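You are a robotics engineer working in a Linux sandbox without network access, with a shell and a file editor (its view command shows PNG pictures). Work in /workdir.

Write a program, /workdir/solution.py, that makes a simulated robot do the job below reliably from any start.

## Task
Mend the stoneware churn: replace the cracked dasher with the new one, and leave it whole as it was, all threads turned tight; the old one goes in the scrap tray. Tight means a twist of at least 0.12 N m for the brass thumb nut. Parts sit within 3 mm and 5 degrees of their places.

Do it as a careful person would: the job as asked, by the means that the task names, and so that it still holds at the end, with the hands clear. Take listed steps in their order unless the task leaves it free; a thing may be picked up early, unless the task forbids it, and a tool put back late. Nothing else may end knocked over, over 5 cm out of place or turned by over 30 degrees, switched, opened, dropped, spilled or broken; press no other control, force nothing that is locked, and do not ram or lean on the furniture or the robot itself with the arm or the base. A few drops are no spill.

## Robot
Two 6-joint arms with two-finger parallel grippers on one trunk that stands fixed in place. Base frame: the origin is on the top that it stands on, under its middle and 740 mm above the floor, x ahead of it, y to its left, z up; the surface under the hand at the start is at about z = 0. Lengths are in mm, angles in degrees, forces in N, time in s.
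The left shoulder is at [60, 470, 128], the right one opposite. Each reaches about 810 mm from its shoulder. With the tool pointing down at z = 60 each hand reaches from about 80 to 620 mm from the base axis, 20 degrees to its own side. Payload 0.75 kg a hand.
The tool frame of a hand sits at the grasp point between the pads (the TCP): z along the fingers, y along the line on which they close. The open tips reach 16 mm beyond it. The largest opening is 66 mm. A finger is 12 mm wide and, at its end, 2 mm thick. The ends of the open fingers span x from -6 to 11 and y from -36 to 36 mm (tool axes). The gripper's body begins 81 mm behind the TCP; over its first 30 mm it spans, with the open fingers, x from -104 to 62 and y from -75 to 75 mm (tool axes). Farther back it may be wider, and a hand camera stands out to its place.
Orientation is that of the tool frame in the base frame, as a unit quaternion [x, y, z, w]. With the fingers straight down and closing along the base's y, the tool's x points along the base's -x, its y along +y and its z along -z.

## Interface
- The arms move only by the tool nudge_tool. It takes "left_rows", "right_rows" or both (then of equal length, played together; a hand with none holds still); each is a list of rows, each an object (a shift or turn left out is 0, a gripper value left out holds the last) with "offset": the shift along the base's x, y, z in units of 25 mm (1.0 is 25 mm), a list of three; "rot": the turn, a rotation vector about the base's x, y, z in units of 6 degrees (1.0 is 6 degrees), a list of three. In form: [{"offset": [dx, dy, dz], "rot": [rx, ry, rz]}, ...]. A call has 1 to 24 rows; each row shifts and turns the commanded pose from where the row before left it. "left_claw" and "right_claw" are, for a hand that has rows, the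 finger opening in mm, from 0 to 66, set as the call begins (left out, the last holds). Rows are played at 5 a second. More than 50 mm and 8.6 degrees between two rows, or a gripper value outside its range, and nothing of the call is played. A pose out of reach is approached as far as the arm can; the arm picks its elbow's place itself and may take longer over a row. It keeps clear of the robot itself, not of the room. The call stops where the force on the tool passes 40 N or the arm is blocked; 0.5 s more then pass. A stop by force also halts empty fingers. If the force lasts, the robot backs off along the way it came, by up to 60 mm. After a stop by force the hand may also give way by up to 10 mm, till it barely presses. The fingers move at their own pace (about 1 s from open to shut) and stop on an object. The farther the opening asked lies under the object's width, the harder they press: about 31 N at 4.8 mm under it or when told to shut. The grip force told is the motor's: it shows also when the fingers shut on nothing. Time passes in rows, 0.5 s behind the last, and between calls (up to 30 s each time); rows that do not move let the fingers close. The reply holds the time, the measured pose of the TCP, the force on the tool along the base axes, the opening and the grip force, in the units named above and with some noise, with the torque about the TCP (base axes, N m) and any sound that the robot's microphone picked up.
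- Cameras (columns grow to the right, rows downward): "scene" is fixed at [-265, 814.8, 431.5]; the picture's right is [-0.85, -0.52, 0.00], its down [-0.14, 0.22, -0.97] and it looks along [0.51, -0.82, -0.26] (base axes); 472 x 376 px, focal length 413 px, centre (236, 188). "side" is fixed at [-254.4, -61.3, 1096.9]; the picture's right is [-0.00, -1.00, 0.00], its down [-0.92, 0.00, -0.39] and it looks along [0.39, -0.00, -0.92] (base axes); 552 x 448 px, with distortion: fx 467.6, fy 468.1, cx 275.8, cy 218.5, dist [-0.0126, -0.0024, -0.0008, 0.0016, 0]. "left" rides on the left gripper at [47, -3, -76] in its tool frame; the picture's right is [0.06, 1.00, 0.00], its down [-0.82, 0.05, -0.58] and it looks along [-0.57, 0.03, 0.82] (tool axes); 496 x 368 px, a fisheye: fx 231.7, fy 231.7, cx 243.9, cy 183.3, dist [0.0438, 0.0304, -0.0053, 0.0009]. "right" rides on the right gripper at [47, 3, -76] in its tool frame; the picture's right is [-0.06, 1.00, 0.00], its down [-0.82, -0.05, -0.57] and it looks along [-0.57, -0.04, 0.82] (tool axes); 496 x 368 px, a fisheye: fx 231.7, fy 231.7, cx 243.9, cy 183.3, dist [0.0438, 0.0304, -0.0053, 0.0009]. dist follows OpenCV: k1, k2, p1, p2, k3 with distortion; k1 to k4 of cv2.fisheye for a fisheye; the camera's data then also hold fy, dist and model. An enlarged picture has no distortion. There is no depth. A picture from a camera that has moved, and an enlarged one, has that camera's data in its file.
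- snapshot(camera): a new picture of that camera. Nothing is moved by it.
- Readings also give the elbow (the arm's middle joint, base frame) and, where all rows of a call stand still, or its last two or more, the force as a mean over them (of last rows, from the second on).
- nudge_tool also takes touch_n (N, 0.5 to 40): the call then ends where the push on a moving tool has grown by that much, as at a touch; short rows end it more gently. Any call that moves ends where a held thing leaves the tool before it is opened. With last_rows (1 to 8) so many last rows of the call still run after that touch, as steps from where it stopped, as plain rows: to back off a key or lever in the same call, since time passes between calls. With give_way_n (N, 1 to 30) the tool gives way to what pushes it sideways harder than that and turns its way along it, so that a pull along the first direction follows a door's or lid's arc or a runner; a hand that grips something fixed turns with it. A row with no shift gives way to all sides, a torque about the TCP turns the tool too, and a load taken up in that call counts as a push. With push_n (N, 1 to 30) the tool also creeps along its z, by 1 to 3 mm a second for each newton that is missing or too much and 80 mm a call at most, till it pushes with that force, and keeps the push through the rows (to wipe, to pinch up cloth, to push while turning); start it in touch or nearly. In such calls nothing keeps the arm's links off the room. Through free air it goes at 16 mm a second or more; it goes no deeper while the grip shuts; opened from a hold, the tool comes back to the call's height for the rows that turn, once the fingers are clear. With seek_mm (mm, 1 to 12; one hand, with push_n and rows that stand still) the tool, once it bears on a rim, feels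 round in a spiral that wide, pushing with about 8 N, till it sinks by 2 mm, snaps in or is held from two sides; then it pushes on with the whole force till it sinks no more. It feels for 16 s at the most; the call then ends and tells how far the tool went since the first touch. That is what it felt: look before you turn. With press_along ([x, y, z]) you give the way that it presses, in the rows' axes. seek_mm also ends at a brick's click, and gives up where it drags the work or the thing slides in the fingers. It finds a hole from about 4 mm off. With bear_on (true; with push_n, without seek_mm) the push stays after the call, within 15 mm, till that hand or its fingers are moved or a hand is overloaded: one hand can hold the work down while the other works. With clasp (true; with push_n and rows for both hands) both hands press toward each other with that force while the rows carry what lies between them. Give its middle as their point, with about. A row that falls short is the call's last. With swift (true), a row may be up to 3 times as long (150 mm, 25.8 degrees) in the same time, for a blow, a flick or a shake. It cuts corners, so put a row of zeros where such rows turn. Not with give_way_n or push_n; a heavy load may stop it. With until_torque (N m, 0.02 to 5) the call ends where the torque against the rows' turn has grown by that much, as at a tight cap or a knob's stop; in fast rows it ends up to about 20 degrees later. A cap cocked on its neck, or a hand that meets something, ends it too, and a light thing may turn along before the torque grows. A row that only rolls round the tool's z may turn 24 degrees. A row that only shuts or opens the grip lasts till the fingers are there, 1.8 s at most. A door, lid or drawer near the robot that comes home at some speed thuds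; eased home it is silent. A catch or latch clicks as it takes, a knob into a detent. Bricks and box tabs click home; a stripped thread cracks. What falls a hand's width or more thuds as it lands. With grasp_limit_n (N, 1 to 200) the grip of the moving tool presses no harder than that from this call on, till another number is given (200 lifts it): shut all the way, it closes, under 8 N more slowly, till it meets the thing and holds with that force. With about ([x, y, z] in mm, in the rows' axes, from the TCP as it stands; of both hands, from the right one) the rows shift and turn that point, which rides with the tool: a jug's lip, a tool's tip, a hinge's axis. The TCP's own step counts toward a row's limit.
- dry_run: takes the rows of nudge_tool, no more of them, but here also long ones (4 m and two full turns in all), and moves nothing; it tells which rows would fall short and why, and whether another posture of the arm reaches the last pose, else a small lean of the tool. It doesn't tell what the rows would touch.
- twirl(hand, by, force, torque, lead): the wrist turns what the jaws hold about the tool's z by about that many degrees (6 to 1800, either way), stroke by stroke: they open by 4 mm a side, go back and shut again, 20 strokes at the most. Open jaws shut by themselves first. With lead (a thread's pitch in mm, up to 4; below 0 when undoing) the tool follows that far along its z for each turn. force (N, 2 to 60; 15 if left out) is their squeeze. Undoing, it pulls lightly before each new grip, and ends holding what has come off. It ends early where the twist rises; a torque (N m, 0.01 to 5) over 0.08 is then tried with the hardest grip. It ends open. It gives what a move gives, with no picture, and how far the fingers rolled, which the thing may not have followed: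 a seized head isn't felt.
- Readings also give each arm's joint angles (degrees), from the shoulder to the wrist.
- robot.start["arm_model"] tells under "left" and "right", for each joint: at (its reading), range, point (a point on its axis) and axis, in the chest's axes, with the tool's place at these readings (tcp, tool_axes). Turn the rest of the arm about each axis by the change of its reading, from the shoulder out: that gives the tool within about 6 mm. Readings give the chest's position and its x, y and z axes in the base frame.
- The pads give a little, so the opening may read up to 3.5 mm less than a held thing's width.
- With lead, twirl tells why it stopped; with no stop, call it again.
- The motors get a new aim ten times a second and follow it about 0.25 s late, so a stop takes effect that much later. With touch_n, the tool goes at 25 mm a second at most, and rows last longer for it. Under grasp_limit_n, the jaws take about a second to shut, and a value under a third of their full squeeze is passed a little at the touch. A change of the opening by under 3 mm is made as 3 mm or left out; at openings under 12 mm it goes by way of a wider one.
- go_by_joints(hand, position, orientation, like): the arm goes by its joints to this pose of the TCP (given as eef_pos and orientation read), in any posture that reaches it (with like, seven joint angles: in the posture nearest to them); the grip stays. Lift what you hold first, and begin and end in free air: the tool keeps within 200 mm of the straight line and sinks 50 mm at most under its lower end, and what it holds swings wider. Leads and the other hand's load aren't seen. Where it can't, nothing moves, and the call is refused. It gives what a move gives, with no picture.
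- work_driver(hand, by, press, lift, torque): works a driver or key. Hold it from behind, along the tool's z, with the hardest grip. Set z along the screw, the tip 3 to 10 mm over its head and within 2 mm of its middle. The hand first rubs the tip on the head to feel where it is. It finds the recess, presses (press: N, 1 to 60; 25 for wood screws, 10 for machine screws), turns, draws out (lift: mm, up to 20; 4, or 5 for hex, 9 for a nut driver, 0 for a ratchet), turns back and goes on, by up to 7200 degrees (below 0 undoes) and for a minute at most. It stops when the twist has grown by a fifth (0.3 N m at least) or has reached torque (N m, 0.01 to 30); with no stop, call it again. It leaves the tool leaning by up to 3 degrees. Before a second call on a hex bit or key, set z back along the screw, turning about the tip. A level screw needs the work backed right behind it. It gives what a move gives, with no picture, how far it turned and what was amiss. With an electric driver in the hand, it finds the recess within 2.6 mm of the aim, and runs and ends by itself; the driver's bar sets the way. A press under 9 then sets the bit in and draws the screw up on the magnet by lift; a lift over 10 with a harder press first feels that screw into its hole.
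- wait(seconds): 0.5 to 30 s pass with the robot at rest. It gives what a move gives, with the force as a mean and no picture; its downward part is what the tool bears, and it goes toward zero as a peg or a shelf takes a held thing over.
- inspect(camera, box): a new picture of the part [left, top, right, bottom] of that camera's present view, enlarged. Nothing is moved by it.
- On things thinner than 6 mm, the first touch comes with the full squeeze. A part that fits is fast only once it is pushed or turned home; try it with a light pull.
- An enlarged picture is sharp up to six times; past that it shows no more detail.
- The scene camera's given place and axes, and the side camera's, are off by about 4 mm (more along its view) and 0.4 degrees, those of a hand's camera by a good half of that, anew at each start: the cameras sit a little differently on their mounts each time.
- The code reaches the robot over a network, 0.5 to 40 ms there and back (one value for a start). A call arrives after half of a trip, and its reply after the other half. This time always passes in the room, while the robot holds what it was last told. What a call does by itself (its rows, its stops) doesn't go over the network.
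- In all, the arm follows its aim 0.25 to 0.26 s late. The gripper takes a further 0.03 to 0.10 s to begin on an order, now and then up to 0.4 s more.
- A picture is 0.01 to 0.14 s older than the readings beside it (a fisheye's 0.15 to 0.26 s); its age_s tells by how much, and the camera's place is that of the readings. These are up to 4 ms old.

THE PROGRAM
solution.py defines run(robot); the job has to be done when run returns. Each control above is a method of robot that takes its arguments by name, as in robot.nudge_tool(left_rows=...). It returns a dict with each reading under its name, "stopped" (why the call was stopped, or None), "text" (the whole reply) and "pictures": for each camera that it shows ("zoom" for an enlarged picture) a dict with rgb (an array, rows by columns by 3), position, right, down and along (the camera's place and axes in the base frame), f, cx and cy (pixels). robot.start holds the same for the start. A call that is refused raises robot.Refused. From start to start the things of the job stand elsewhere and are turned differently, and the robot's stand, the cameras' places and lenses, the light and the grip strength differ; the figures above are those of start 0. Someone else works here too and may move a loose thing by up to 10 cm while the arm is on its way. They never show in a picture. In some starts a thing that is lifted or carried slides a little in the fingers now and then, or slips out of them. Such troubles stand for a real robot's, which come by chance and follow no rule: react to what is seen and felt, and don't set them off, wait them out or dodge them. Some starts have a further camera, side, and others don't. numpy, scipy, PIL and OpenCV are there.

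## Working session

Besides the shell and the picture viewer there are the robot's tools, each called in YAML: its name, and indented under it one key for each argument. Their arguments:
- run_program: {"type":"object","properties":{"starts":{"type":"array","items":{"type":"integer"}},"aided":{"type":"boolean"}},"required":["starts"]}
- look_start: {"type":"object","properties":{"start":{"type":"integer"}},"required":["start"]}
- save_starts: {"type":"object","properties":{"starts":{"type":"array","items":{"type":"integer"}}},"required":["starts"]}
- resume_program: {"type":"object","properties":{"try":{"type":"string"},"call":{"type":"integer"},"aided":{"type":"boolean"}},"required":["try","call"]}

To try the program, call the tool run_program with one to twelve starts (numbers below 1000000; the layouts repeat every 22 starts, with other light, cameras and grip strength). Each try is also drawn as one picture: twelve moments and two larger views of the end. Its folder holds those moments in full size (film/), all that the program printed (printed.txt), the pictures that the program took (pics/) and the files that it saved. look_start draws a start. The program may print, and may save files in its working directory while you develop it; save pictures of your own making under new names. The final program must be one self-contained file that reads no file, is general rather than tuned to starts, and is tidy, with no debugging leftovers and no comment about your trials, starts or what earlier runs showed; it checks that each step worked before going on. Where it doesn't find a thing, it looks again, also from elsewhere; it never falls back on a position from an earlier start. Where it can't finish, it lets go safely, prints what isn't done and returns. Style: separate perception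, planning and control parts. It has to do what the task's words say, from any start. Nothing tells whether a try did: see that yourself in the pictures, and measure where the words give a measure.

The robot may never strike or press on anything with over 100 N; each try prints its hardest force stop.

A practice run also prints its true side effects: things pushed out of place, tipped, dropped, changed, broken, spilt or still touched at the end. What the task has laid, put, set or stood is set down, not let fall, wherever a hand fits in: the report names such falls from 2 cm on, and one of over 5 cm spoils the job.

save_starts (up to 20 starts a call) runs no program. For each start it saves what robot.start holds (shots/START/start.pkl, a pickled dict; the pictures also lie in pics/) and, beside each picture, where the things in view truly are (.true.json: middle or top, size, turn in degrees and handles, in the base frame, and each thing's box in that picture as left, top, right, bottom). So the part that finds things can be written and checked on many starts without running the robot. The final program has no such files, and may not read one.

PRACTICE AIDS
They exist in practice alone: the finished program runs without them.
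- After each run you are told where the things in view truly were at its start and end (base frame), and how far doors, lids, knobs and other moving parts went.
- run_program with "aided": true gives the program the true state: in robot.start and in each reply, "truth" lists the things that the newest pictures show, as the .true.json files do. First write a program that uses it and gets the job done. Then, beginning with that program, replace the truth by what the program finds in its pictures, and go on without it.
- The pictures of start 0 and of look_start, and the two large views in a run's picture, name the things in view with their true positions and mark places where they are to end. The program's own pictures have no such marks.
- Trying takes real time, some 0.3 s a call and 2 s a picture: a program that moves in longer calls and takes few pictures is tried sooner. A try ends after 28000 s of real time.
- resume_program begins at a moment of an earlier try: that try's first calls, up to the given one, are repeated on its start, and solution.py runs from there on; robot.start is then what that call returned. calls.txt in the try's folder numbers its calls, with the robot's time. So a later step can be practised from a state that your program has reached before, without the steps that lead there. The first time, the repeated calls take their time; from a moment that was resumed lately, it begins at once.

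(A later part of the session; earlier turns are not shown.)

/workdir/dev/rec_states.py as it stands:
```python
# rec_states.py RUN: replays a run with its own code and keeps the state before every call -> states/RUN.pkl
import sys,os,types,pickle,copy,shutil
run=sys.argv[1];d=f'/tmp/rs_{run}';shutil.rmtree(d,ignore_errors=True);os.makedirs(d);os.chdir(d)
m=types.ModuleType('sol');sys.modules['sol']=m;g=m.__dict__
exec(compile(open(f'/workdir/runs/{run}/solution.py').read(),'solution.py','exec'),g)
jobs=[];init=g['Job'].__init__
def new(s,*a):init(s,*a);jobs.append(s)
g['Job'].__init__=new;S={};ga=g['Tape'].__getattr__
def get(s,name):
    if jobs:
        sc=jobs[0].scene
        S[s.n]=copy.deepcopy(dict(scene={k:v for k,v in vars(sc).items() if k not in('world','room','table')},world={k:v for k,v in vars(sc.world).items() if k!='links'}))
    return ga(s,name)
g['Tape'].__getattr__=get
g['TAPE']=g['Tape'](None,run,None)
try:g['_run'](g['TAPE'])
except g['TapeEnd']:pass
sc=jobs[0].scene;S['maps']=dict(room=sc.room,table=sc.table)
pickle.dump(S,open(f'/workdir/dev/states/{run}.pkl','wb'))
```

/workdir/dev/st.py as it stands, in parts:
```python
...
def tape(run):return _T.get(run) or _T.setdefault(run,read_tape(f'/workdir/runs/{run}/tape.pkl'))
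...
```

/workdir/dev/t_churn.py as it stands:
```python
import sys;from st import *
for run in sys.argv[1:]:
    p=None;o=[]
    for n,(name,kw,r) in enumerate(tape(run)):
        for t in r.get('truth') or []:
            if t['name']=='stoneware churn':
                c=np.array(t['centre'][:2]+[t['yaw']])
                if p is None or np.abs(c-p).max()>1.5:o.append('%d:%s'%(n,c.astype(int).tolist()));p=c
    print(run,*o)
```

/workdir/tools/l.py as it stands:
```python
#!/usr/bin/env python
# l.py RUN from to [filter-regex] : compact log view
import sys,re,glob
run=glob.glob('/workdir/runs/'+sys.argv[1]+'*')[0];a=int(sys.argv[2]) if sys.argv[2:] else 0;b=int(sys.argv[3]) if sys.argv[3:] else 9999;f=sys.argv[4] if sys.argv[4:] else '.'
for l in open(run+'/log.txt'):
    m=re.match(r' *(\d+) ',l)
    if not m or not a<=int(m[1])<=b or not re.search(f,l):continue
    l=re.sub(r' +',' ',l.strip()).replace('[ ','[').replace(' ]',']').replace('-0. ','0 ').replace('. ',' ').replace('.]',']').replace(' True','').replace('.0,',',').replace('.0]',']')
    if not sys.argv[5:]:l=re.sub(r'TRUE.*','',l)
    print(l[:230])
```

```bash
cd /workdir; python tools/l.py 025_start42 0 9999 '^ *[0-9]+ +(>|!) ' | grep -v regrip | cut -c1-110 | head -120
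```

```text
0 > attempt survey None
0 > survey
4 > look_round
21 > search churn (<[190 100 0]|70 t0.0>,<[195 105 0]|160 t0.0>,<[190 95 0]|100 t0.0>,<[190 100 0]|10 t0.0>)
24 > search churn (<[176.2 82.5 0]|-106 t0.0>) right
27 > search tray (<[210 -280 0]|90 t0.0>,<[205 -290 0]|0 t0.0>,<[205 -290 0]|60 t0.0>)
29 > search new dasher (<[145 -100 0]|70 t0.0>,<[170 -120 0]|50 t0.0>,<[175 -90 0]|10 t0.0>,<[145 -140 0]|30 t
31 > attempt get_to_know_churn None
31 > get_to_know_churn
38 > attempt undo_nut nut
38 > undo_nut
38 > take_hold left nut <[177 85.4 161]|-43 t0.0>
38 > regard left churn <[177 85.4 216]|-43 t0.0> 40
81 > lift left nut
87 > attempt step nut
87 > bring nut table
87 > set_down left nut <[240 230 0]|-53 t0.0> None
95 > let_go left nut
98 > attempt step crank
98 > bring crank table
98 > take_hold left crank <[179.4 84.3 149]|77 t0.0>
98 > regard left churn <[179.4 84.3 204]|77 t0.0> 50
106 > lift left crank
112 ! lift Trouble("the crank doesn't show where it should")
112 ! bring Trouble("the crank doesn't show where it should")
112 > recover crank
112 > withdraw left
113 > locate crank
114 > bring crank table
114 > set_down left crank <[340 550 0]|16 t0.0> None
120 > let_go left crank
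123 > attempt step lid
123 > bring lid table
123 > take_hold left lid <[180.8 85.7 136.6]|107 t0.0>
123 > regard left churn <[180.8 85.7 191.6]|107 t0.0> 64
132 > lift left lid
141 > set_down left lid <[340 350 0]|-23 t0.0> None
146 > let_go left lid
149 > attempt step old dasher
149 > bring old dasher tray
150 > take_hold right old dasher <[181 89.4 117]|-102 t30.0>
150 > regard right churn <[175.2 62.6 164.6]|-102 t30.0> 42
160 > lift right old dasher
173 > set_down right old dasher <[208.1 -280.7 4]|-95 t0.0> tray
173 > regard right tray <[208.3 -280.2 222.6]|-131 t29.0>
183 > let_go right old dasher
186 > attempt step new dasher
186 > bring new dasher churn
187 > take_hold left new dasher <[152.5 -100.9 86.4]|99 t10.0>
197 > lift left new dasher
204 > fit_on left new dasher
204 > regard left churn <[185.8 88.4 260.3]|-171 t9.5>
234 > let_go left new dasher
238 > attempt step lid
238 > bring lid churn
238 > take_hold left lid <[341.6 351.7 36.5]|157 t0.0>
247 > lift left lid
254 > fit_on left lid
254 > regard left churn <[183.5 86.3 211.8]|107 t0.6>
304 > let_go left lid
308 > attempt turn_crank_home crank
308 > turn_crank_home
308 > bring crank churn
308 > take_hold left crank <[341.1 549.9 20]|165 t0.0>
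318 > lift left crank
324 > fit_on left crank
324 > regard left churn <[182.8 86.9 196.1]|77 t1.0>
356 > let_go left crank
360 > take_hold left crank <[184.3 87 150]|72 t0.0>
360 > regard left churn <[184.3 87 205]|72 t0.0> 50
370 > let_go left crank
374 > attempt tighten_nut nut
374 > tighten_nut
374 > bring nut churn
374 > take_hold left nut <[243.5 230.3 19]|167 t0.0>
383 > lift left nut
390 > fit_on left nut
390 > regard left churn <[184.7 86.4 196.6]|117 t0.6>
391 ! regard Trouble('the hand was stopped on its way')
391 ! fit_on Trouble('the hand was stopped on its way')
391 ! bring Trouble('the hand was stopped on its way')
391 ! tighten_nut Trouble('the hand was stopped on its way')
391 > recover nut
391 > withdraw left
396 > locate nut
396 > search nut (<[240.7 233.4 142.4]|157 t0.2>)
398 > tighten_nut
398 > bring nut churn
398 > take_hold left nut <[244.5 271.6 19]|153 t0.0>
407 > lift left nut
413 > fit_on left nut
413 > regard left churn <[184.6 86.2 197.2]|109 t0.7>
430 > let_go left nut
434 > take_hold left nut <[184.2 88.1 166.4]|-102 t0.0>
434 > regard left churn <[184.2 88.1 221.4]|-102 t0.0> 40
480 > wind_up left
487 > let_go left nut
491 > attempt look_over None
491 > look_over
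491 > regard left churn <[184.4 88.2 215.4]|108 t0.0> 50
495 > turn_crank_home
495 > bring crank churn
498 > attempt finish
498 > finish
```

View /workdir/runs/025_start42/film.png

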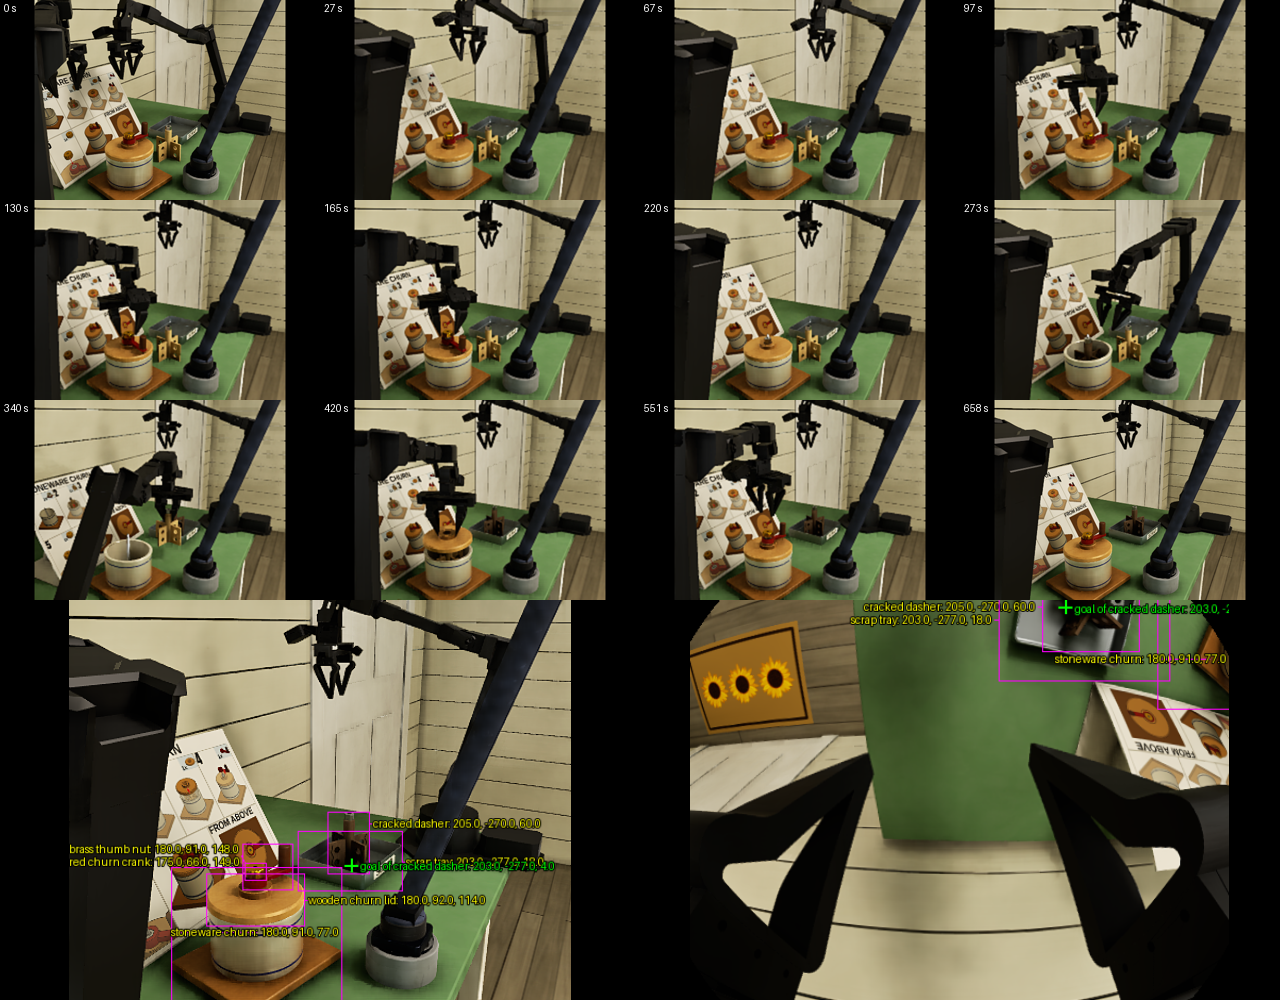

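```bash
cd /workdir; python tools/l.py 025_start42 104 120 . 1 | cut -c1-200; echo; python tools/l.py 025_start42 388 398 . 1 | cut -c1-200; cd dev; python t_churn.py 025_start42 025_start49
```

```text
104  l s6.2 <[178.8 86 154.3]|45 t0.5> [1 -2 5] gap 4.1 [-0.2 0.4] lag 0.0 push -1
105  l s3.6 <[178.7 86.5 150]|45 t0.6> [1 -2 4] gap -0.1 [-0.1 -0.1] lag 0.0 push -1
106  l relax <[179.4 86.7 149.6]|46 t0.9> F [2 -3 0] Tz -0.03 op 33.9
106 > lift left crank
107  l s4.0 <[179.7 87.4 151.2]|46 t1.1> [-1 5 -6] gap 35.2 [-0.3 -0.7] lag 2.3 push -3
108  l s4.0 <[179.3 86.6 155.4]|46 t1.1> [-1 6 -5] gap 31.1 [0.1 0.1] lag 0.0 push -4
109  l s22.0 <[179.1 86.8 173.9]|46 t1.6> [-1 0 -7] gap 32.5 [0.3 -0.1] lag 3.4 push -2
110  l s19.5 <[179.2 87.8 195.2]|46 t1.1> [0 0 -6] gap 11.2 [0.2 -1.1] lag 0.0 push -3
111  l pause <[179.2 88 196.1]|46 t1.1> F [0 0 -6] Tz -0.01 op 33.9
112 # measure crank False m 0.62 s 0.87 <[180.3 88.9 176.7]|-135 t5.3> d [0 0 0 0 0 0] off <[1.2 0.4 19.4]|-179 t5.9> TRUE(111) [154, 97] z[172, 220] yaw 169.0 tilt 4
112 ! lift Trouble("the crank doesn't show where it should")
112 ! bring Trouble("the crank doesn't show where it should")
112 > recover crank
112 > withdraw left
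113  l relax <[179.9 87.9 198.1]|46 t1.0> F [0 -4 1] Tz -0.02 op 33.9
113 > locate crank
114 # measure crank m 0.65 s 0.87 <[180.6 87.9 178.5]|-129 t3.7> d [0.9 0.2 -0.2 -2.4 0.8 5.1] off <[0.3 0.7 19.6]|175 t3.8> TRUE(113) [154, 97] z[174, 222] yaw 169.0 tilt 4
114 > bring crank table
114 > set_down left crank <[340 550 0]|16 t0.0> None
116  l travel <[340.5 551.4 66.6]|-138 t3.4> F [2 0 4] Tz -0.05 op 33.9
117 # measure crank False m 0.64 s 0.55 <[340.9 551.2 47]|47 t0.5> d [0 0 0 0 0 0] off <[0.3 0.7 19.6]|175 t3.8> TRUE(116) [359, 550] z[44, 88] yaw -15.0 tilt 1
118  l s25.0 <[339 548.8 38.4]|-138 t3.1> [2 1 5] gap 18.8 [0.4 1.4] lag 0.0 push -1
119  l s11.3 <[337.8 550.4 23.5]|-139 t2.9> [1 2 4] gap 3.8 [1.7 -0.2] lag 0.0 push -1
120  l s3.0 <[340.4 550.1 20.8]|-138 t3.2> [0 -1 13] gap 6.2 [-0.9 0] lag 0.3 push 8
120 > let_go left crank

388  l s20.7 <[242.2 231.7 70.7]|168 t0.6> [0 0 -7] gap 13.7 [0.5 -0.1] lag 0.0 push -2
389  l pause <[242.2 231.9 71.3]|168 t0.6> F [0 1 -7] Tz 0.05 op 25.7
390 # measure nut m 0.96 s 0.74 <[240.8 232.4 51.5]|157 t0.2> d [0.7 -0.7 -0.4 0.1 -0.3 0] off <[1.3 0.1 19.8]|11 t0.6> TRUE(389) [237, 235] z[52, 64] yaw 22.0 tilt 0
390 > fit_on left nut
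390 > regard left churn <[184.7 86.4 196.6]|117 t0.6>
391  l travel <[242.1 232.8 162.3]|168 t0.7> F [2 -3 2] Tz 0.00 op 0.0 stopped in row 4 (left hand): the held thing left the tool; the commanded pose is now the measured one
391 ! regard Trouble('the hand was stopped on its way')
391 ! fit_on Trouble('the hand was stopped on its way')
391 ! bring Trouble('the hand was stopped on its way')
391 ! tighten_nut Trouble('the hand was stopped on its way')
391 > recover nut
391 > withdraw left
393  l relax <[242 233 162.3]|168 t0.8> F [-1 3 -2] Tz -0.03 op 16.0
394  l s25.0 <[240.7 235.3 183]|168 t1.3> [0 1 -7] gap 49.3 [1.5 -2.5] lag 4.3 push -2
395  l s25.0 <[241.8 232.5 210.1]|168 t0.5> [0 0 -6] gap 22.1 [0.8 0.1] lag 0.0 push -3
396  l s13.3 <[243.1 231.8 224.5]|168 t0.4> [-1 0 -5] gap 7.8 [-0.5 0.6] lag 0.0 push -4
396 > locate nut
396 > search nut (<[240.7 233.4 142.4]|157 t0.2>)
397  l travel <[222.8 257.2 308.9]|128 t0.5> F [0 0 -6] Tz -0.03 op 65.9
398 # observe nut m 0.90 s 1.00 <[242.8 272.5 -0]|-0 t0.0> d [0 0 0 0 0 -0] TRUE(397) [238, 276] z[0, 12] yaw 29.0 tilt 0
398 # find nut m 0.90 s 1.00 <[242.8 272.5 -0]|-0 t0.0> TRUE(397) [238, 276] z[0, 12] yaw 29.0 tilt 0
398 < search (sight)
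398 > tighten_nut
398 > bring nut churn
398 > take_hold left nut <[244.5 271.6 19]|153 t0.0>
025_start42 0:[177, 88, -106] 47:[179, 89, -105] 75:[180, 91, -104]
025_start49 0:[258, 7, -112] 68:[258, 9, -112] 386:[255, 10, -113] 394:[253, 10, -115] 399:[251, 11, -115]
```

```bash
cd /workdir; python tools/l.py 025_start42 256 308 . | cut -c1-150; python tools/l.py 025_start42 330 372 '^ *[0-9]+ +(\.|#)' | cut -c1-150
```

```text
256 # observe churn m 0.80 s 0.63 <[183.7 88.6 -0.1]|-104 t0.1> d [-0.3 -0.2 0 0 0 -0.1] 
256 < regard sight
257 # measure new dasher m 0.70 s 0.90 <[182.8 89.7 30.2]|-104 t0.2> d [-0.8 -0.5 -0.2 0.1 -0.1 0.2] off <[-0.9 -1 30.3]|1 t0.1> 
258  l travel <[183.9 87.3 198.5]|107 t1.2> F [-4 11 -8] Tz -0.02 op 45.2
259 # measure lid m 0.92 s 0.67 <[183.4 90 163.8]|-104 t0.6> d [0 0.1 0.1 0 -0.1 -0] off <[2 0.4 34.8]|-149 t0.6> 
260 # observe churn False m 0.00 s 0.00 <[183.7 88.6 -0.1]|-104 t0.1> d [0 0 0 0 0 0] 
261  l s8.0 <[183.9 86.5 191.7]|107 t1.2> [0 -2 4] gap 12.1 [-0.8 0.8] lag 1.2 push -2
262  l s7.3 <[182.6 87.8 182.6]|107 t1.5> [1 -4 3] gap 2.9 [0.8 -0.6] lag 0.0 push -2
263  l s2.4 <[183.2 87.3 179.5]|107 t1.2> [1 -4 4] gap -0.2 [0.1 0] lag 0.0 push -2
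264  l s2.0 <[183.4 87 178.2]|106 t1.1> [1 0 2] gap 20.5 [-0.1 0.4] lag 0.7 push -4
265  l s2.0 <[183.4 87.6 176.3]|107 t1.3> [0 -3 4] gap 18.7 [-0.2 -0.3] lag 0.9 push -2
266  l s2.0 <[183.6 87 175.2]|107 t1.2> [3 -2 3] gap 17.5 [-0.3 0.3] lag 1.7 push -2
267  l s2.0 <[183.2 87.5 172.4]|107 t1.2> [0 -2 3] gap 14.7 [0.1 -0.1] lag 0.0 push -2
268  l s2.0 <[182.6 87.6 170.4]|106 t1.3> [1 -3 4] gap 12.7 [0.7 -0.3] lag 0.0 push -2
269  l s2.0 <[183 87.3 167.5]|107 t1.1> [1 -2 3] gap 9.8 [0.3 0.1] lag 0.0 push -3
270  l s2.0 <[183 87 166.2]|107 t1.1> [1 -3 4] gap 8.6 [0.3 0.5] lag 0.7 push -2
271  l s2.0 <[184.5 88 164.5]|107 t0.9> [1 -2 3] gap 6.9 [-1.5 -0.6] lag 1.0 push -3
272  l s2.0 <[184.6 87.7 163.4]|107 t0.8> [3 -5 12] gap 5.8 [-1.6 -0.3] lag 1.9 push 7
273  l relax <[184.5 88 163.4]|107 t0.8> F [-1 4 -3] Tz -0.04 op 45.2
274  l s-1.0 <[185.1 87.8 163.7]|107 t0.7> [0 -4 1] gap 6.0 [-2.3 -0.3] lag 0.0 push -4 aim [-3.9 -0.6]
275  l s0.9 <[184.7 88.8 163.3]|107 t1.0> [5 -11 6] gap 5.7 [-1.6 -1.5] lag 0.5 push 1 aim [0.7 -1.6]
276  l s0.9 <[184.8 87.8 163.4]|106 t0.4> [2 -7 9] gap 5.7 [-1.8 -0] lag 1.5 push 4 aim [-3.1 1.3]
277  l s0.9 <[184.5 88.9 163.3]|107 t0.9> [3 -7 2] gap 5.7 [-1.5 -1.5] lag 2.3 push -3 aim [-0.9 -3]
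278  l s-1.0 <[183.4 87.2 164.3]|107 t0.5> [-3 8 -4] gap 6.6 [-0.4 0.6] lag 0.0 push -10 aim [-1.1 1.9]
279  l s0.9 <[185.3 89.4 164.4]|106 t0.9> [0 -6 2] gap 6.8 [-2.6 -2] lag 1.1 push -3 aim [-3 -2.7]
280  l s0.9 <[183 87.8 164]|107 t0.8> [1 -3 3] gap 6.3 [0.1 -0.2] lag 1.5 push -3 aim [0.8 0.7]
281  l s0.9 <[185.5 87.8 163.4]|107 t0.4> [-1 -5 10] gap 5.8 [-2.7 -0.1] lag 1.8 push 4 aim [-4.1 -0.8]
282  l s0.9 <[184.2 89.2 163.2]|107 t1.0> [4 -7 5] gap 5.5 [-1 -1.7] lag 2.5 push -0 aim [1 -1.5]
283  l s-1.0 <[185.8 86.3 164.7]|107 t0.2> [-2 8 -3] gap 7.0 [-2.9 1.7] lag 0.0 push -8 aim [-3.4 1.4]
284  l s0.9 <[184.8 89.8 164.6]|107 t0.9> [2 -5 0] gap 7.0 [-1.8 -2.5] lag 0.8 push -5 aim [-0.6 -3.1]
285  l s0.9 <[183.2 86 164.6]|106 t0.9> [0 0 2] gap 6.9 [0.1 2] lag 1.7 push -3 aim [-1.3 2.2]
286  l s0.9 <[185.1 89.5 164]|107 t0.9> [1 -5 2] gap 6.3 [-2.3 -2.1] lag 2.0 push -3 aim [-2.9 -3]
287  l s0.9 <[184.1 88 163]|107 t0.6> [2 -4 12] gap 5.3 [-1 -0.3] lag 1.9 push 6 aim [0.8 1.1]
288  l s0.9 <[184.5 87.9 162.6]|106 t0.4> [0 -7 12] gap 4.9 [-1.8 -0.2] lag 2.4 push 7 aim [-4.3 -1.1]
289  l s-1.0 <[183.9 89.3 162.8]|107 t1.0> [-2 8 -6] gap 5.1 [-0.8 -1.9] lag 0.0 push -11 aim [1.3 -1.3]
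290  l s-1.0 <[185.9 87.1 163.4]|107 t0.2> [-3 9 -4] gap 5.7 [-3 0.7] lag 0.0 push -10 aim [-3.8 1.3]
291  l s-1.0 <[183.4 89.4 165]|107 t1.2> [-2 6 -5] gap 7.4 [-0.2 -2.1] lag 0.0 push -11 aim [-0.2 -3.3]
292  l s0.9 <[184.2 85.5 165]|107 t0.5> [1 -2 3] gap 7.3 [-1.1 2.4] lag 0.8 push -3 aim [-1.5 2.5]
293  l s0.9 <[184.8 89.7 164]|107 t1.1> [0 -7 2] gap 6.3 [-1.9 -2.4] lag 0.7 push -4 aim [-2.8 -3.3]
294  l s0.9 <[184 88.2 163]|107 t0.8> [3 -5 12] gap 5.3 [-1 -0.7] lag 0.6 push 7 aim [0.9 1.4]
295  l s0.9 <[185.6 88.1 162.9]|106 t0.8> [-1 -2 3] gap 5.3 [-3.1 -0.6] lag 1.5 push -3 aim [-4.5 -1.4]
296  l s0.9 <[183.4 88.9 162.1]|106 t0.8> [3 -6 0] gap 4.5 [-0.4 -1.5] lag 1.6 push -5 aim [1.6 -1.1]
297  l s2.0 <[183.6 88.8 159.8]|107 t0.7> [1 -4 3] gap 2.2 [-0.7 -1.3] lag 0.0 push -2 aim [-1 -1]
298  l s2.0 <[184 88.8 158.6]|107 t0.5> [1 -3 2] gap 1.0 [-1.1 -1.2] lag 0.8 push -3 aim [-1 -1]
299  l s10.8 <[184.3 88.4 149.2]|107 t0.2> [1 -3 4] gap 8.5 [-1.5 -0.6] lag 2.1 push -2 aim [-1 -1]
300  l s5.1 <[184.7 88.3 144.7]|107 t0.1> [2 -5 8] gap 4.0 [-1.9 -0.5] lag 2.7 push 2 aim [-1 -1]
301  l s3.5 <[184.3 87.7 140.4]|107 t0.1> [2 -7 4] gap -0.3 [-1.5 0.3] lag 0.0 push -1 aim [-1 -1]
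302  l s3.0 <[184.1 87.8 137.6]|107 t0.2> [2 -4 6] gap 6.9 [-1.3 0.1] lag 0.0 push 0 aim [-1 -1]
303  l s3.0 <[184 87.7 134.7]|107 t0.3> [0 -5 5] gap 4.0 [-1.1 0.3] lag 0.0 push -1 aim [-1 -1]
304  l s3.0 <[184.1 87.5 134.6]|107 t0.4> [2 -6 16] gap 3.9 [-1.1 0.5] lag 2.8 push 10 aim [-1 -1]
304 > let_go left lid
305  l relax <[184.1 87.7 134.4]|107 t0.2> F [0 2 -2] Tz -0.08 op 45.2
306  l let_go <[183 89 192]|107 t0.7> F [0 1 -6] Tz -0.02 op 64.4
307 # observe churn m 0.86 s 0.77 <[184.5 87.6 -0.1]|-104 t0.1> d [0.8 1.1 0 0 0 -0] 
308 # measure lid m 0.91 s 0.89 <[183.1 89.3 100]|-104 t0.2> d [-0.4 -0.4 0.1 -0.2 0.1 -0] off <[-1.4 -1.6 100.1]|0 t0.2> 
308 < attempt
308 > attempt turn_crank_home crank
308 > turn_crank_home
308 > bring crank churn
308 > take_hold left crank <[341.1 549.9 20]|165 t0.0>
330 # measure crank m 0.85 s 0.85 <[185 87.1 168.4]|-109 t0.4> d [-0.1 0 0.2 0 0.1 -0] off <[2 0.4 19.1]|-180 t0.9> 
331 # observe churn m 0.92 s 0.45 <[184.7 87.5 -0.1]|-104 t0.1> d [-0.3 0.3 0 0 0 0.2] 
332  l s8.0 <[182.9 87.2 178.8]|71 t1.5> [1 -2 4] gap 14.9 [0.4 -0.9] lag 0.0 push -1
333  l s8.0 <[182.6 85.9 170.5]|71 t1.2> [0 -2 4] gap 6.5 [0.7 0.5] lag 0.0 push -1
334  l s5.0 <[183.8 87.2 165]|71 t1.4> [0 -2 4] gap 1.0 [-0.6 -0.8] lag 0.0 push -2
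335  l s0.0 <[183 87.4 164.2]|71 t1.5> [1 0 2] gap 16.3 [0.2 -1.1] lag 0.0 push -3
336  l s0.0 <[183.3 85.5 162.8]|71 t0.9> [0 -3 4] gap 14.8 [-0.1 1] lag 0.0 push -1
337  l s0.0 <[183 86.1 162.5]|71 t1.1> [1 -2 2] gap 14.5 [0.2 0.3] lag 0.0 push -3
338  l s2.0 <[183 85.5 161.4]|71 t0.9> [0 -2 4] gap 11.4 [0.2 0.9] lag 0.9 push -2
339  l s2.0 <[184.4 86.2 159.6]|71 t1.2> [0 -2 4] gap 9.6 [-1.3 0.2] lag 1.2 push -2
340  l s2.0 <[184.3 86.3 159.4]|71 t1.1> [2 0 6] gap 9.5 [-1.2 0.1] lag 3.0 push 0
341  l relax <[184.1 86.3 159.4]|71 t1.1> F [0 4 -4] Tz -0.05 op 33.5
342  l s-1.0 <[186.3 86.6 159.8]|71 t1.4> [0 2 -1] gap 9.9 [-3.4 -0.2] lag 0.0 push -6 aim [-3.4 0.1]
343  l s0.9 <[180.9 87.3 159.8]|67 t1.6> [2 -4 1] gap 9.8 [2.4 -1] lag 0.8 push -4 aim [1.2 -0.9]
344  l s0.9 <[183.2 85 159.3]|74 t1.1> [0 -2 4] gap 9.3 [-0.2 1.5] lag 1.3 push -1 aim [-2.6 2]
345  l s0.9 <[183.7 86.8 159.5]|73 t1.8> [0 -6 0] gap 9.5 [-0.8 -0.6] lag 2.4 push -6 aim [-0.3 -2.3]
346  l s-1.0 <[183.5 86.2 159.1]|66 t1.5> [1 -3 1] gap 9.2 [-0.6 0.1] lag 0.0 push -4 aim [-0.5 2.6]
347  l s-1.0 <[184 87 160.2]|73 t1.9> [-4 3 -7] gap 10.2 [-1.1 -0.8] lag 0.0 push -13 aim [-2.5 -2]
348  l s0.9 <[182.7 85.7 159.6]|74 t1.1> [1 -6 3] gap 9.6 [0.4 0.7] lag 0.3 push -2 aim [1.3 1.4]
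349  l s0.9 <[184.3 86.4 157.6]|67 t1.6> [0 -8 4] gap 7.7 [-1.5 -0.1] lag 0.0 push -2 aim [-3.6 -0.1]
350  l s2.0 <[184.3 86.5 156.3]|71 t1.0> [0 -4 0] gap 6.4 [-1.1 -0.1] lag 0.7 push -6 aim [-1.3 0.1]
351  l s2.0 <[184.1 86.6 154.6]|71 t0.8> [1 -7 2] gap 4.6 [-0.9 -0.1] lag 0.9 push -3 aim [-1.3 0.1]
352  l s2.0 <[184.4 86.5 153.2]|71 t0.8> [0 -6 4] gap 3.2 [-1.3 0] lag 1.5 push -2 aim [-1.3 0.1]
353  l s2.0 <[184.4 86.3 151.9]|71 t0.6> [0 -6 3] gap 1.9 [-1.3 0.3] lag 2.2 push -2 aim [-1.3 0.1]
354  l s2.0 <[184.4 86.3 149.8]|71 t0.5> [0 -4 4] gap -0.2 [-1.3 0.3] lag 0.0 push -2 aim [-1.3 0.1]
355  l s3.0 <[184.5 86 148.4]|71 t0.4> [-2 -3 4] gap 4.4 [-1.5 0.7] lag 1.6 push -1 aim [-1.3 0.1]
356  l s3.0 <[184.7 85.9 147.5]|71 t0.4> [1 -7 13] gap 3.5 [-1.7 0.8] lag 3.7 push 7 aim [-1.3 0.1]
357  l relax <[184.4 86.6 147.8]|71 t0.7> F [-1 4 -4] Tz -0.01 op 33.5
358  l let_go <[185.5 88 206.9]|71 t1.0> F [-1 1 -6] Tz 0.02 op 49.5
359 # observe churn m 0.77 s 0.75 <[185.2 86.9 -0.1]|-104 t0.1> d [0.5 0.7 0 0 0 0.5] 
360 # measure crank m 0.94 s 1.00 <[184.7 88 130]|-108 t6.6> d [-0.1 0 1.1 0.4 6.6 0.1] off <[-1.1 -0.5 130.1]|-5 t6.6> 
361  l travel <[183.7 87.9 204.6]|72 t0.1> F [3 -10 2] Tz -0.01 op 49.5
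362 # observe churn m 0.90 s 0.78 <[185 86.9 -0.1]|-104 t0.1> d [0.1 -0.2 0 0 0 0] 
363 # measure crank m 0.92 s 1.00 <[184.4 87.8 129.7]|-108 t6.6> d [0.2 0 -0.3 0 -0.1 0.1] off <[-0.9 -0.6 129.8]|-5 t6.5> 
364  l s25.0 <[183.2 86.3 179.4]|72 t0.6> [2 -2 5] gap 29.8 [0.8 0.5] lag 0.0 push -1
365  l s17.9 <[184.6 86.3 162]|72 t0.6> [1 -2 5] gap 12.3 [-0.5 0.5] lag 0.0 push -1
366  l s7.4 <[183.9 87.3 153.3]|72 t0.4> [1 -2 5] gap 3.7 [0.1 -0.5] lag 0.0 push -1
367  l s3.2 <[183.6 86.4 150.1]|71 t0.5> [0 -2 5] gap 0.4 [0.4 0.4] lag 0.0 push -1
368  l relax <[183.4 86.9 150.1]|71 t0.4> F [-3 8 0] Tz -0.03 op 33.5
369  l roll <[183.6 86.9 150.3]|82 t0.3> F [-2 6 0] Tz -0.06 op 33.5
370  l roll <[183.9 86.8 150.4]|77 t0.4> F [-1 6 0] Tz 0.04 op 33.5
371  l relax <[183.6 87.1 150.6]|77 t0.3> F [-1 7 1] Tz -0.02 op 33.5
372  l let_go <[183.6 87.6 207.5]|78 t0.4> F [0 1 -6] Tz -0.04 op 49.5
```

```bash
cd /workdir; python tools/l.py 025_start42 98 103 . 1 | cut -c1-200;python tools/l.py 025_start42 120 124 . 1 | cut -c1-200; cd dev; cat ov.py | head -30; export OMP_NUM_THREADS=1 OPENBLAS_NUM_THREADS=1; (python rec_states.py 025_start49 >/dev/null 2>&1 &) ; python rec_states.py 025_start42 2>&1 | tail -2; python ov.py 025_start42:101,112,114,117
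```

```text
98 # observe nut m 0.53 s 1.00 <[240.1 229.1 0]|157 t0.0> d [0.1 0 0 0 0 0] TRUE(97) [237, 234] z[0, 12] yaw 21.0 tilt 0
98 < attempt
98 > attempt step crank
98 > bring crank table
98 > take_hold left crank <[179.4 84.3 149]|77 t0.0>
98 > regard left churn <[179.4 84.3 204]|77 t0.0> 50
99  l travel <[178.2 84.8 201.6]|77 t0.5> F [-4 10 -5] Tz -0.01 op 50.3
100 # observe churn m 0.80 s 0.71 <[180.4 87.2 0]|-103 t0.0> d [-0.3 -0.1 0 0 0 0.1] TRUE(99) [180, 91] z[0, 153] yaw -104.0 tilt 0
100 < regard sight
101 # measure crank m 0.66 s 0.92 <[180.7 87.5 130.2]|-135 t5.9> d [-0.7 0.5 1.2 6.2 -3 -31.7] off <[-0.4 0.3 130.2]|-32 t5.8> TRUE(99) [154, 99] z[123, 174] yaw 164.0 tilt 6
102  l s25.0 <[178.5 86.3 174.7]|45 t0.8> [0 -2 5] gap 24.6 [0.1 0.1] lag 0.0 push -1
103  l s14.8 <[178.5 87.1 160.5]|45 t0.7> [0 -1 5] gap 10.4 [0.1 -0.8] lag 0.0 push -1
120  l s3.0 <[340.4 550.1 20.8]|-138 t3.2> [0 -1 13] gap 6.2 [-0.9 0] lag 0.3 push 8
120 > let_go left crank
121  l relax <[340.4 550.2 20.8]|-138 t3.3> F [-5 0 2] Tz -0.01 op 33.5
122  l let_go <[334.6 550.1 77.8]|-138 t2.7> F [0 -1 -8] Tz 0.05 op 49.5
123 # observe crank False m 0.60 s 1.00 <[340.7 550 0]|46 t0.0> d [0 0 0 0 0 0] TRUE(122) [359, 549] z[0, 42] yaw -14.0 tilt 0
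123 # observe crank m 0.95 s 0.68 <[341.4 548.6 0]|-13 t0.0> d [0.1 -0.4 0 0 0 0] TRUE(122) [359, 549] z[0, 42] yaw -14.0 tilt 0
123 # find crank m 0.95 s 0.68 <[341.4 548.6 0]|-13 t0.0> d [-0.5 -1.4 0 0 0 -59.6] TRUE(122) [359, 549] z[0, 42] yaw -14.0 tilt 0
123 < attempt
123 > attempt step lid
123 > bring lid table
123 > take_hold left lid <[180.8 85.7 136.6]|107 t0.0>
123 > regard left churn <[180.8 85.7 191.6]|107 t0.0> 64
# ov.py RUN:n,n... [names]: the picture of call n with all things as they were believed after it
import sys;from st import *
def over(run,n,sc=None,names=None,size=640,box=None,dots=True):
    sc=sc or after(run,n);s=sight(run,n,sc);v=s.view;h,w=v.rgb.shape[:2]
    x0,y0,x1,y1=box or (0,0,w,h);k=size/max(x1-x0,y1-y0);M=np.array([[1,0,-x0+.5],[0,1,-y0+.5]])*k-[[0,0,.5],[0,0,.5]]
    im=cv2.warpAffine(v.rgb,M,(size,int((y1-y0)*k)),flags=cv2.INTER_CUBIC);out=np.zeros((size,size,3),np.uint8);out[:im.shape[0]]=im[:size]
    for name in (names or [x for x in sc.names() if sc.carrier(x)!='churn']) if dots else []:
        T=sc.relative(s,name);P,tg,wt,_=v.visible(sc.shape(name),T,sc.blockers(s,name))
        if not len(P):continue
        uv,nn=v.project(T,P,tg);off,stg=v.edges_near(uv,nn,2)
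        for q,o,g in zip(uv,off,stg):cv2.circle(out,tuple(np.round(M@[*q,1]*8).astype(int)),12,(0,255,255) if abs(o)<1 and g>5 else (255,0,255),-1,cv2.LINE_AA,3)
    cv2.putText(out,f'{run[-2:]} {n}',(4,18),0,.6,(255,255,0),2);return out
if __name__=='__main__':
    ims=[over(a.split(':')[0],int(n)) for a in sys.argv[1:] for n in a.split(':')[1].split(',')]
    mont(ims,'/workdir/view/a.png',min(len(ims),2))
Setback: the hand was stopped on its way.
The churn is mended.
```

View /workdir/view/a.png

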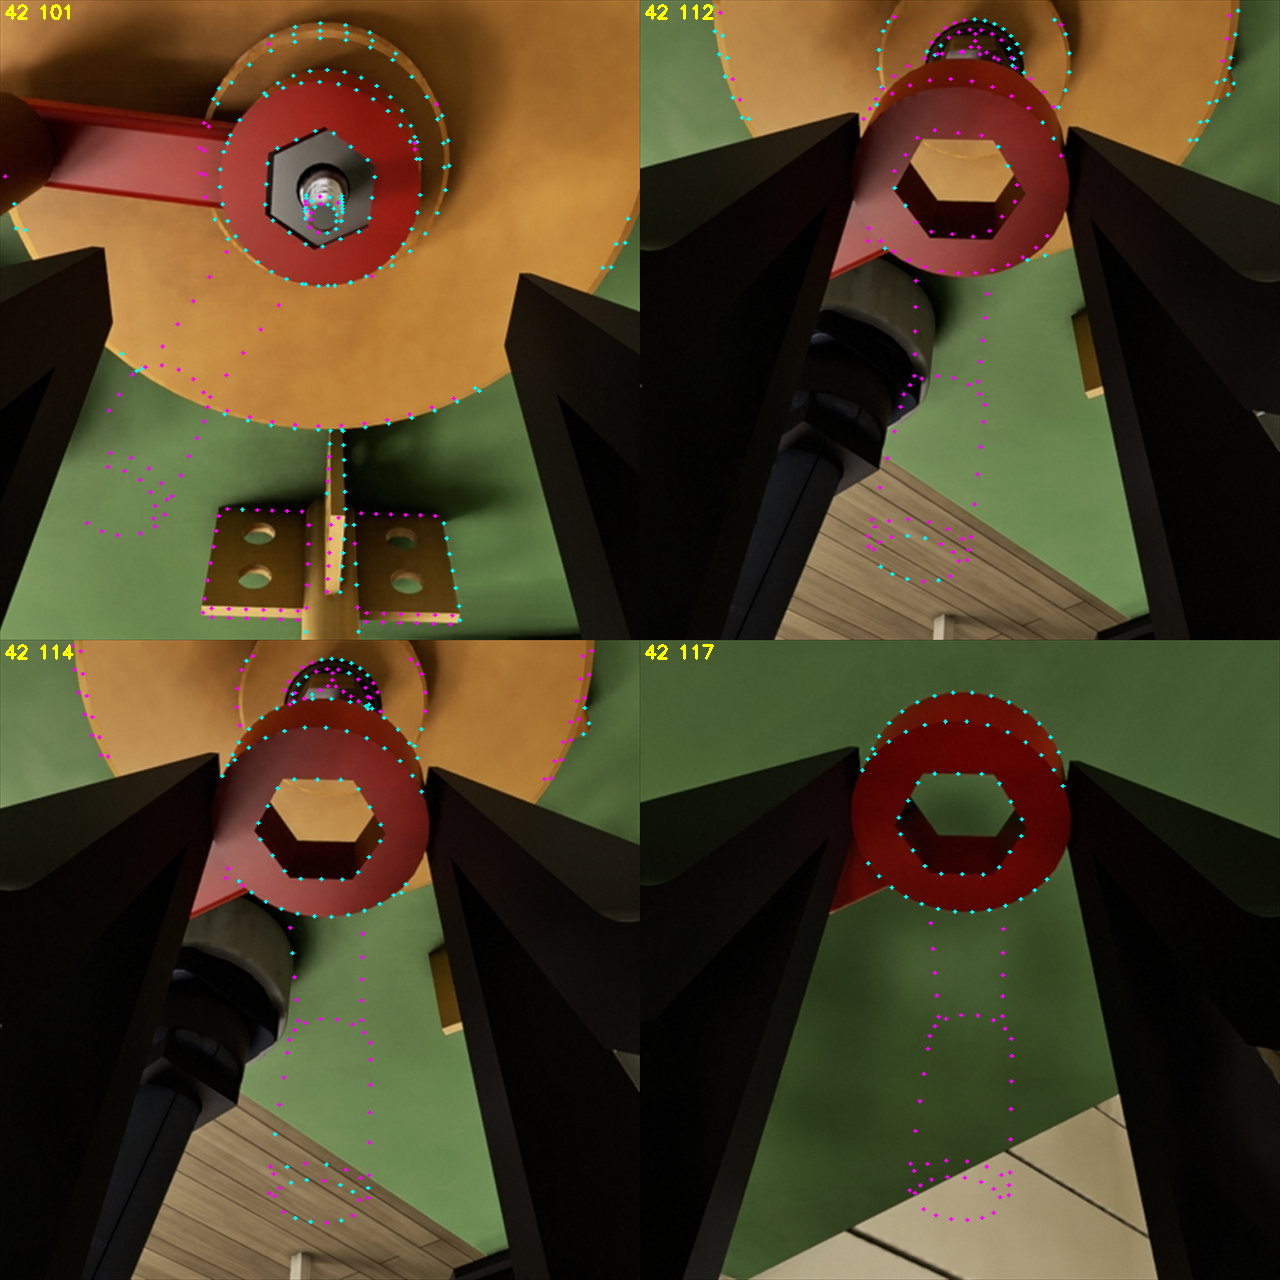

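```bash
cd /workdir/dev; cat st.py | head -40; python - <<'E'
from st import *
for run in ('025_start42','025_start49'):
    t=tape(run);last=None;out=[]
    for n,(name,kw,r) in enumerate(t):
        for x in r.get('truth') or []:
            if x['name']=='red churn crank' and 'centre' in x:
                k=(round(x['yaw']),round(x['tilt']))
                if last is None or abs(k[0]-last[0])>3:out.append((n,)+k);last=k
    print(run,out)
E
cd ..; python tools/l.py 025_start42 38 82 . | cut -c1-160
```

```text
# state(run, n): the scene after call n of a run (replayed with its own code, cached), loaded into the present core; sight(run, n)
import os,subprocess,pickle,rp
from data import *
from ba2 import draw
from tape_lib import _unpack
def state(run,n):
    p=f'/tmp/state_{run}_{n}.pkl'
    if not os.path.exists(p):
        subprocess.run(['python','/workdir/dev/rp.py',run,str(n)],stdout=subprocess.DEVNULL);os.rename('/tmp/state.pkl',p)
    sc,pl=rp.restore(run,p);sc.riding.pop('stud',None);return sc,pl
_T={}
def sight(run,n,sc=None):
    t=_T.get(run) or _T.setdefault(run,read_tape(f'/workdir/runs/{run}/tape.pkl'));h=t[n][1]['camera']
    r=next(t[k][2] for k in range(n,-1,-1) if h+'_eef_pos' in t[k][2])
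    s=Sight(h,frame(r[h+'_eef_pos'],Rotation.from_quat(r[h+'_orientation']).as_matrix()),r[h+'_opening'],View(list(_unpack(t[n][2])['pictures'].values())[0]))
    if sc:sc.readings[h]=s.reading
    return s
def fm(x):return '<%s|%.0f t%.1f>'%(x[:3,3],yaw_of(x),min(tilt_of(x),180-tilt_of(x)))
_S={}
def tape(run):return _T.get(run) or _T.setdefault(run,read_tape(f'/workdir/runs/{run}/tape.pkl'))
def after(run,n):
    "the scene once call n has been digested"
    import core,copy
    S=_S.get(run) or _S.setdefault(run,pickle.load(open(f'/workdir/dev/states/{run}.pkl','rb')));d=copy.deepcopy(S[n])
    w=core.World(tape(run)[0][2]);vars(w).update(d['world']);sc=core.Scene(w);vars(sc).update(d['scene']);vars(sc).update(S['maps']);return sc
def truth(run,n):
    out={}
    for k in range(n+1):
        for t in tape(run)[k][2].get('truth') or []:out[t['name']]=t
    return out
025_start42 [(0, -106, 3), (47, 164, 5), (106, 169, 4), (115, -49, 1), (116, -15, 1), (325, -128, 1), (326, -148, 1), (329, -109, 0), (343, -113, 1), (344, -106, 1), (346, -114, 1), (347, -107, 2), (349, -113, 1), (350, -109, 1), (369, -97, 6), (370, -102, 6)]
025_start49 [(0, -112, 3), (110, -87, 0), (290, -123, 0), (320, -106, 6), (321, -112, 6), (399, -116, 6), (432, -109, 3), (433, -114, 3)]
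38 # observe churn m 0.88 s 0.82 <[177.4 85.3 0]|-105 t0.0> d [-0.3 0.2 0 0 0 0] 
38 # measure crank m 0.88 s 0.67 <[177.1 85.1 129]|-105 t3.3> d [0.2 -0.3 -0.1 0.5 0.6 0.7] off <[0.2 -0.2 129]|0 t3.3> 
38 # measure lid m 0.88 s 0.68 <[177.2 85.2 100.1]|-105 t0.2> d [0 -0.1 -0.2 -0.1 0.1 -0] off <[0 -0.1 100.1]|-0 t0.2> 
38 # measure nut m 0.83 s 1.00 <[177.2 85.2 142]|-105 t0.2> d [-0.3 0 0.1 0 -0.1 0] off <[0.1 -0.1 142]|0 t0.2> 
38 < attempt
38 > attempt undo_nut nut
38 > undo_nut
38 > take_hold left nut <[177 85.4 161]|-43 t0.0>
38 > regard left churn <[177 85.4 216]|-43 t0.0> 40
39  l travel <[175.2 86.1 214.2]|-43 t0.3> F [0 0 -6] Tz 0.01 op 40.2
40 # observe churn m 0.77 s 0.87 <[177 85.3 0]|-105 t0.0> d [0.1 -0.4 0 0 0 -0] 
40 < regard sight
41 # measure nut m 0.83 s 1.00 <[176.5 85.4 141.4]|-105 t0.2> d [-0.1 -0.3 -0.6 0.2 0.3 0] off <[0 -0.4 141.4]|-0 t0.2> 
42  l s25.0 <[176.5 86.5 190.6]|-44 t0.4> [2 -9 3] gap 30.2 [-0.2 -0.9] lag 0.0 push -3
43  l s18.1 <[176.1 86.6 173.6]|-43 t0.8> [0 -2 4] gap 13.2 [0.2 -1] lag 0.0 push -2
44  l s7.9 <[176.4 85.4 163.4]|-43 t0.8> [1 -2 5] gap 3.0 [-0.1 0.1] lag 0.0 push -0
45  l s2.5 <[176.1 85.6 158.5]|-43 t0.6> [1 -1 4] gap -1.9 [0.1 -0.1] lag 0.0 push -1
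46  l relax <[177.7 86.2 158.1]|-43 t0.7> F [1 -3 0] Tz 0.03 op 28.1
47  l roll <[179 88.1 158.6]|-103 t0.4> F [0 3 0] Tz -0.13 op 25.7
47 > regrip_nut left -150.00
48  l roll <[175.9 86 158.6]|-39 t0.5> F [2 -6 2] Tz 0.06 op 39.8
49 # observe churn m 0.87 s 0.55 <[178.5 86.1 0]|-104 t0.0> d [-1.1 1.3 0 0 0 1.1] 
49 # measure nut m 0.80 s 1.00 <[178.2 86.2 142.3]|-104 t0.1> d [-0.2 0.2 0 0.1 -0.1 -0] off <[-0.2 -0.2 142.3]|-0 t0.1> 
50  l s-3.7 <[177.8 87.5 160.8]|-43 t0.6> [-2 6 -5] gap -1.5 [0.1 -1.1] lag 0.0 push -10
51  l s0.0 <[179.5 86.2 160.7]|-43 t1.2> [0 2 -1] gap -1.6 [-1.6 0.2] lag 0.0 push -6
52  l s0.0 <[177.9 85.7 161.1]|-43 t0.8> [1 -2 -1] gap -1.2 [0 0.7] lag 0.0 push -6
53  l relax <[178.8 85.9 160.8]|-43 t0.8> F [2 -7 8] Tz 0.01 op 25.4
54  l roll <[178.1 85.9 161.6]|-104 t0.8> F [-2 3 -5] Tz -0.06 op 25.4
54 > regrip_nut left -150.00
55  l roll <[178 86.3 162]|-39 t0.7> F [0 2 -1] Tz 0.03 op 40.2
56 # observe churn m 0.91 s 0.61 <[178.3 86.2 0]|-105 t0.1> d [-0.1 -0.2 0 0 0 -0.2] 
56 # measure nut m 0.83 s 1.00 <[178 86.3 143.4]|-105 t0.1> d [0 -0.1 0.3 0 0 -0] off <[-0.2 -0.3 143.4]|0 t0.0> 
57  l relax <[178 86 162]|-39 t0.7> F [-2 2 -2] Tz 0.03 op 28.5
58  l roll <[178.4 86.1 162.5]|-99 t0.7> F [1 1 0] Tz -0.08 op 25.7
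58 > regrip_nut left -150.00
59  l roll <[177.3 85.9 162.7]|-39 t0.7> F [1 0 -1] Tz 0.01 op 39.8
60 # observe churn m 0.89 s 0.61 <[178.1 86 0]|-105 t0.1> d [0.2 -0.2 0 0 0 -0] 
60 # measure nut m 0.80 s 1.00 <[177.6 86.2 144.1]|-105 t0.2> d [0 -0.2 -0.1 0.1 0.1 -0] off <[-0.2 -0.5 144.1]|0 t0.1> 
61  l relax <[177.2 85.7 162.8]|-39 t0.7> F [-1 1 -1] Tz 0.01 op 28.1
62  l roll <[178.3 86.4 163]|-100 t0.7> F [0 1 -3] Tz -0.08 op 25.7
62 > regrip_nut left -150.00
63  l roll <[176.9 86.5 163.5]|-39 t0.5> F [0 2 -3] Tz 0.04 op 39.8
64 # observe churn m 0.87 s 0.60 <[178.1 86 0]|-105 t0.1> d [0 0 0 0 0 -0.1] 
64 # measure nut m 0.80 s 1.00 <[177.8 86.3 145.1]|-105 t0.2> d [-0.1 0.2 0.2 -0.1 0.2 0] off <[-0.2 -0.3 145.1]|-0 t0.2> 
65  l relax <[176.8 86.3 163.4]|-39 t0.6> F [0 0 0] Tz 0.00 op 27.7
66  l roll <[178.2 86.9 164.1]|-99 t0.7> F [1 -3 0] Tz -0.05 op 25.7
66 > regrip_nut left -150.00
67  l roll <[177 86.8 164]|-39 t0.5> F [2 -4 1] Tz 0.01 op 39.8
68 # observe churn m 0.86 s 0.61 <[178.2 86.2 0]|-105 t0.1> d [-0.2 0.1 0 0 0 0.2] 
68 # measure nut m 0.82 s 1.00 <[177.9 86.3 146]|-105 t0.1> d [0.1 0 0 0 0 0] off <[-0.1 -0.2 146]|0 t0.0> 
69  l relax <[177.2 87.2 163.8]|-39 t0.4> F [2 -8 7] Tz 0.01 op 25.7
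70  l roll <[179.4 87.8 164.4]|-99 t0.6> F [1 2 0] Tz -0.04 op 25.7
70 > regrip_nut left -150.00
71  l roll <[176.6 87 164.6]|-39 t0.4> F [0 0 -1] Tz 0.02 op 39.8
72 # observe churn m 0.94 s 0.60 <[178.7 86.6 0]|-104 t0.1> d [-0.6 0.4 0 0 0 0.5] 
72 # measure nut m 0.81 s 1.00 <[178.5 86.9 146.6]|-104 t0.1> d [-0.2 0 -0.2 0 0.1 0] off <[-0.3 -0.2 146.6]|0 t0.1> 
73  l s0.0 <[178.2 87.3 164.6]|-43 t0.8> [-1 2 0] gap -2.1 [0 -0.2] lag 0.0 push -6
74  l relax <[178 86.7 164.6]|-43 t0.9> F [1 0 -1] Tz -0.01 op 28.1
75  l roll <[179.6 87.6 165]|-103 t1.0> F [1 3 0] Tz -0.05 op 25.7
75 > regrip_nut left -150.00
76  l roll <[177.9 87.5 165.2]|-39 t0.7> F [1 -4 1] Tz 0.04 op 39.8
77 # observe churn m 0.91 s 0.61 <[179.6 87 0]|-104 t0.1> d [-0.6 0.8 0 0 0 0.5] 
77 # measure nut m 0.84 s 1.00 <[179.6 87.3 147.1]|-104 t0.2> d [-0.1 0.2 -0.3 0.2 0 0] off <[-0.4 0 147.1]|0 t0.2> 
78  l s0.0 <[178.9 87.5 165.3]|-43 t0.9> [1 -3 2] gap -1.9 [0.4 -0] lag 0.0 push -4
79  l relax <[178.5 87.4 165.3]|-43 t0.9> F [0 -2 -1] Tz -0.05 op 27.7
80  l roll <[179.6 88 165.7]|-103 t0.9> F [1 -1 0] Tz -0.02 op 25.7
81  l relax <[179.4 88 165.8]|-103 t0.8> F [-1 2 0] Tz 0.02 op 25.4
81 > lift left nut
82  l s4.0 <[179.5 88.5 168]|-103 t0.7> [0 5 -7] gap 16.9 [-0.1 -0.5] lag 1.8 push -2
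```

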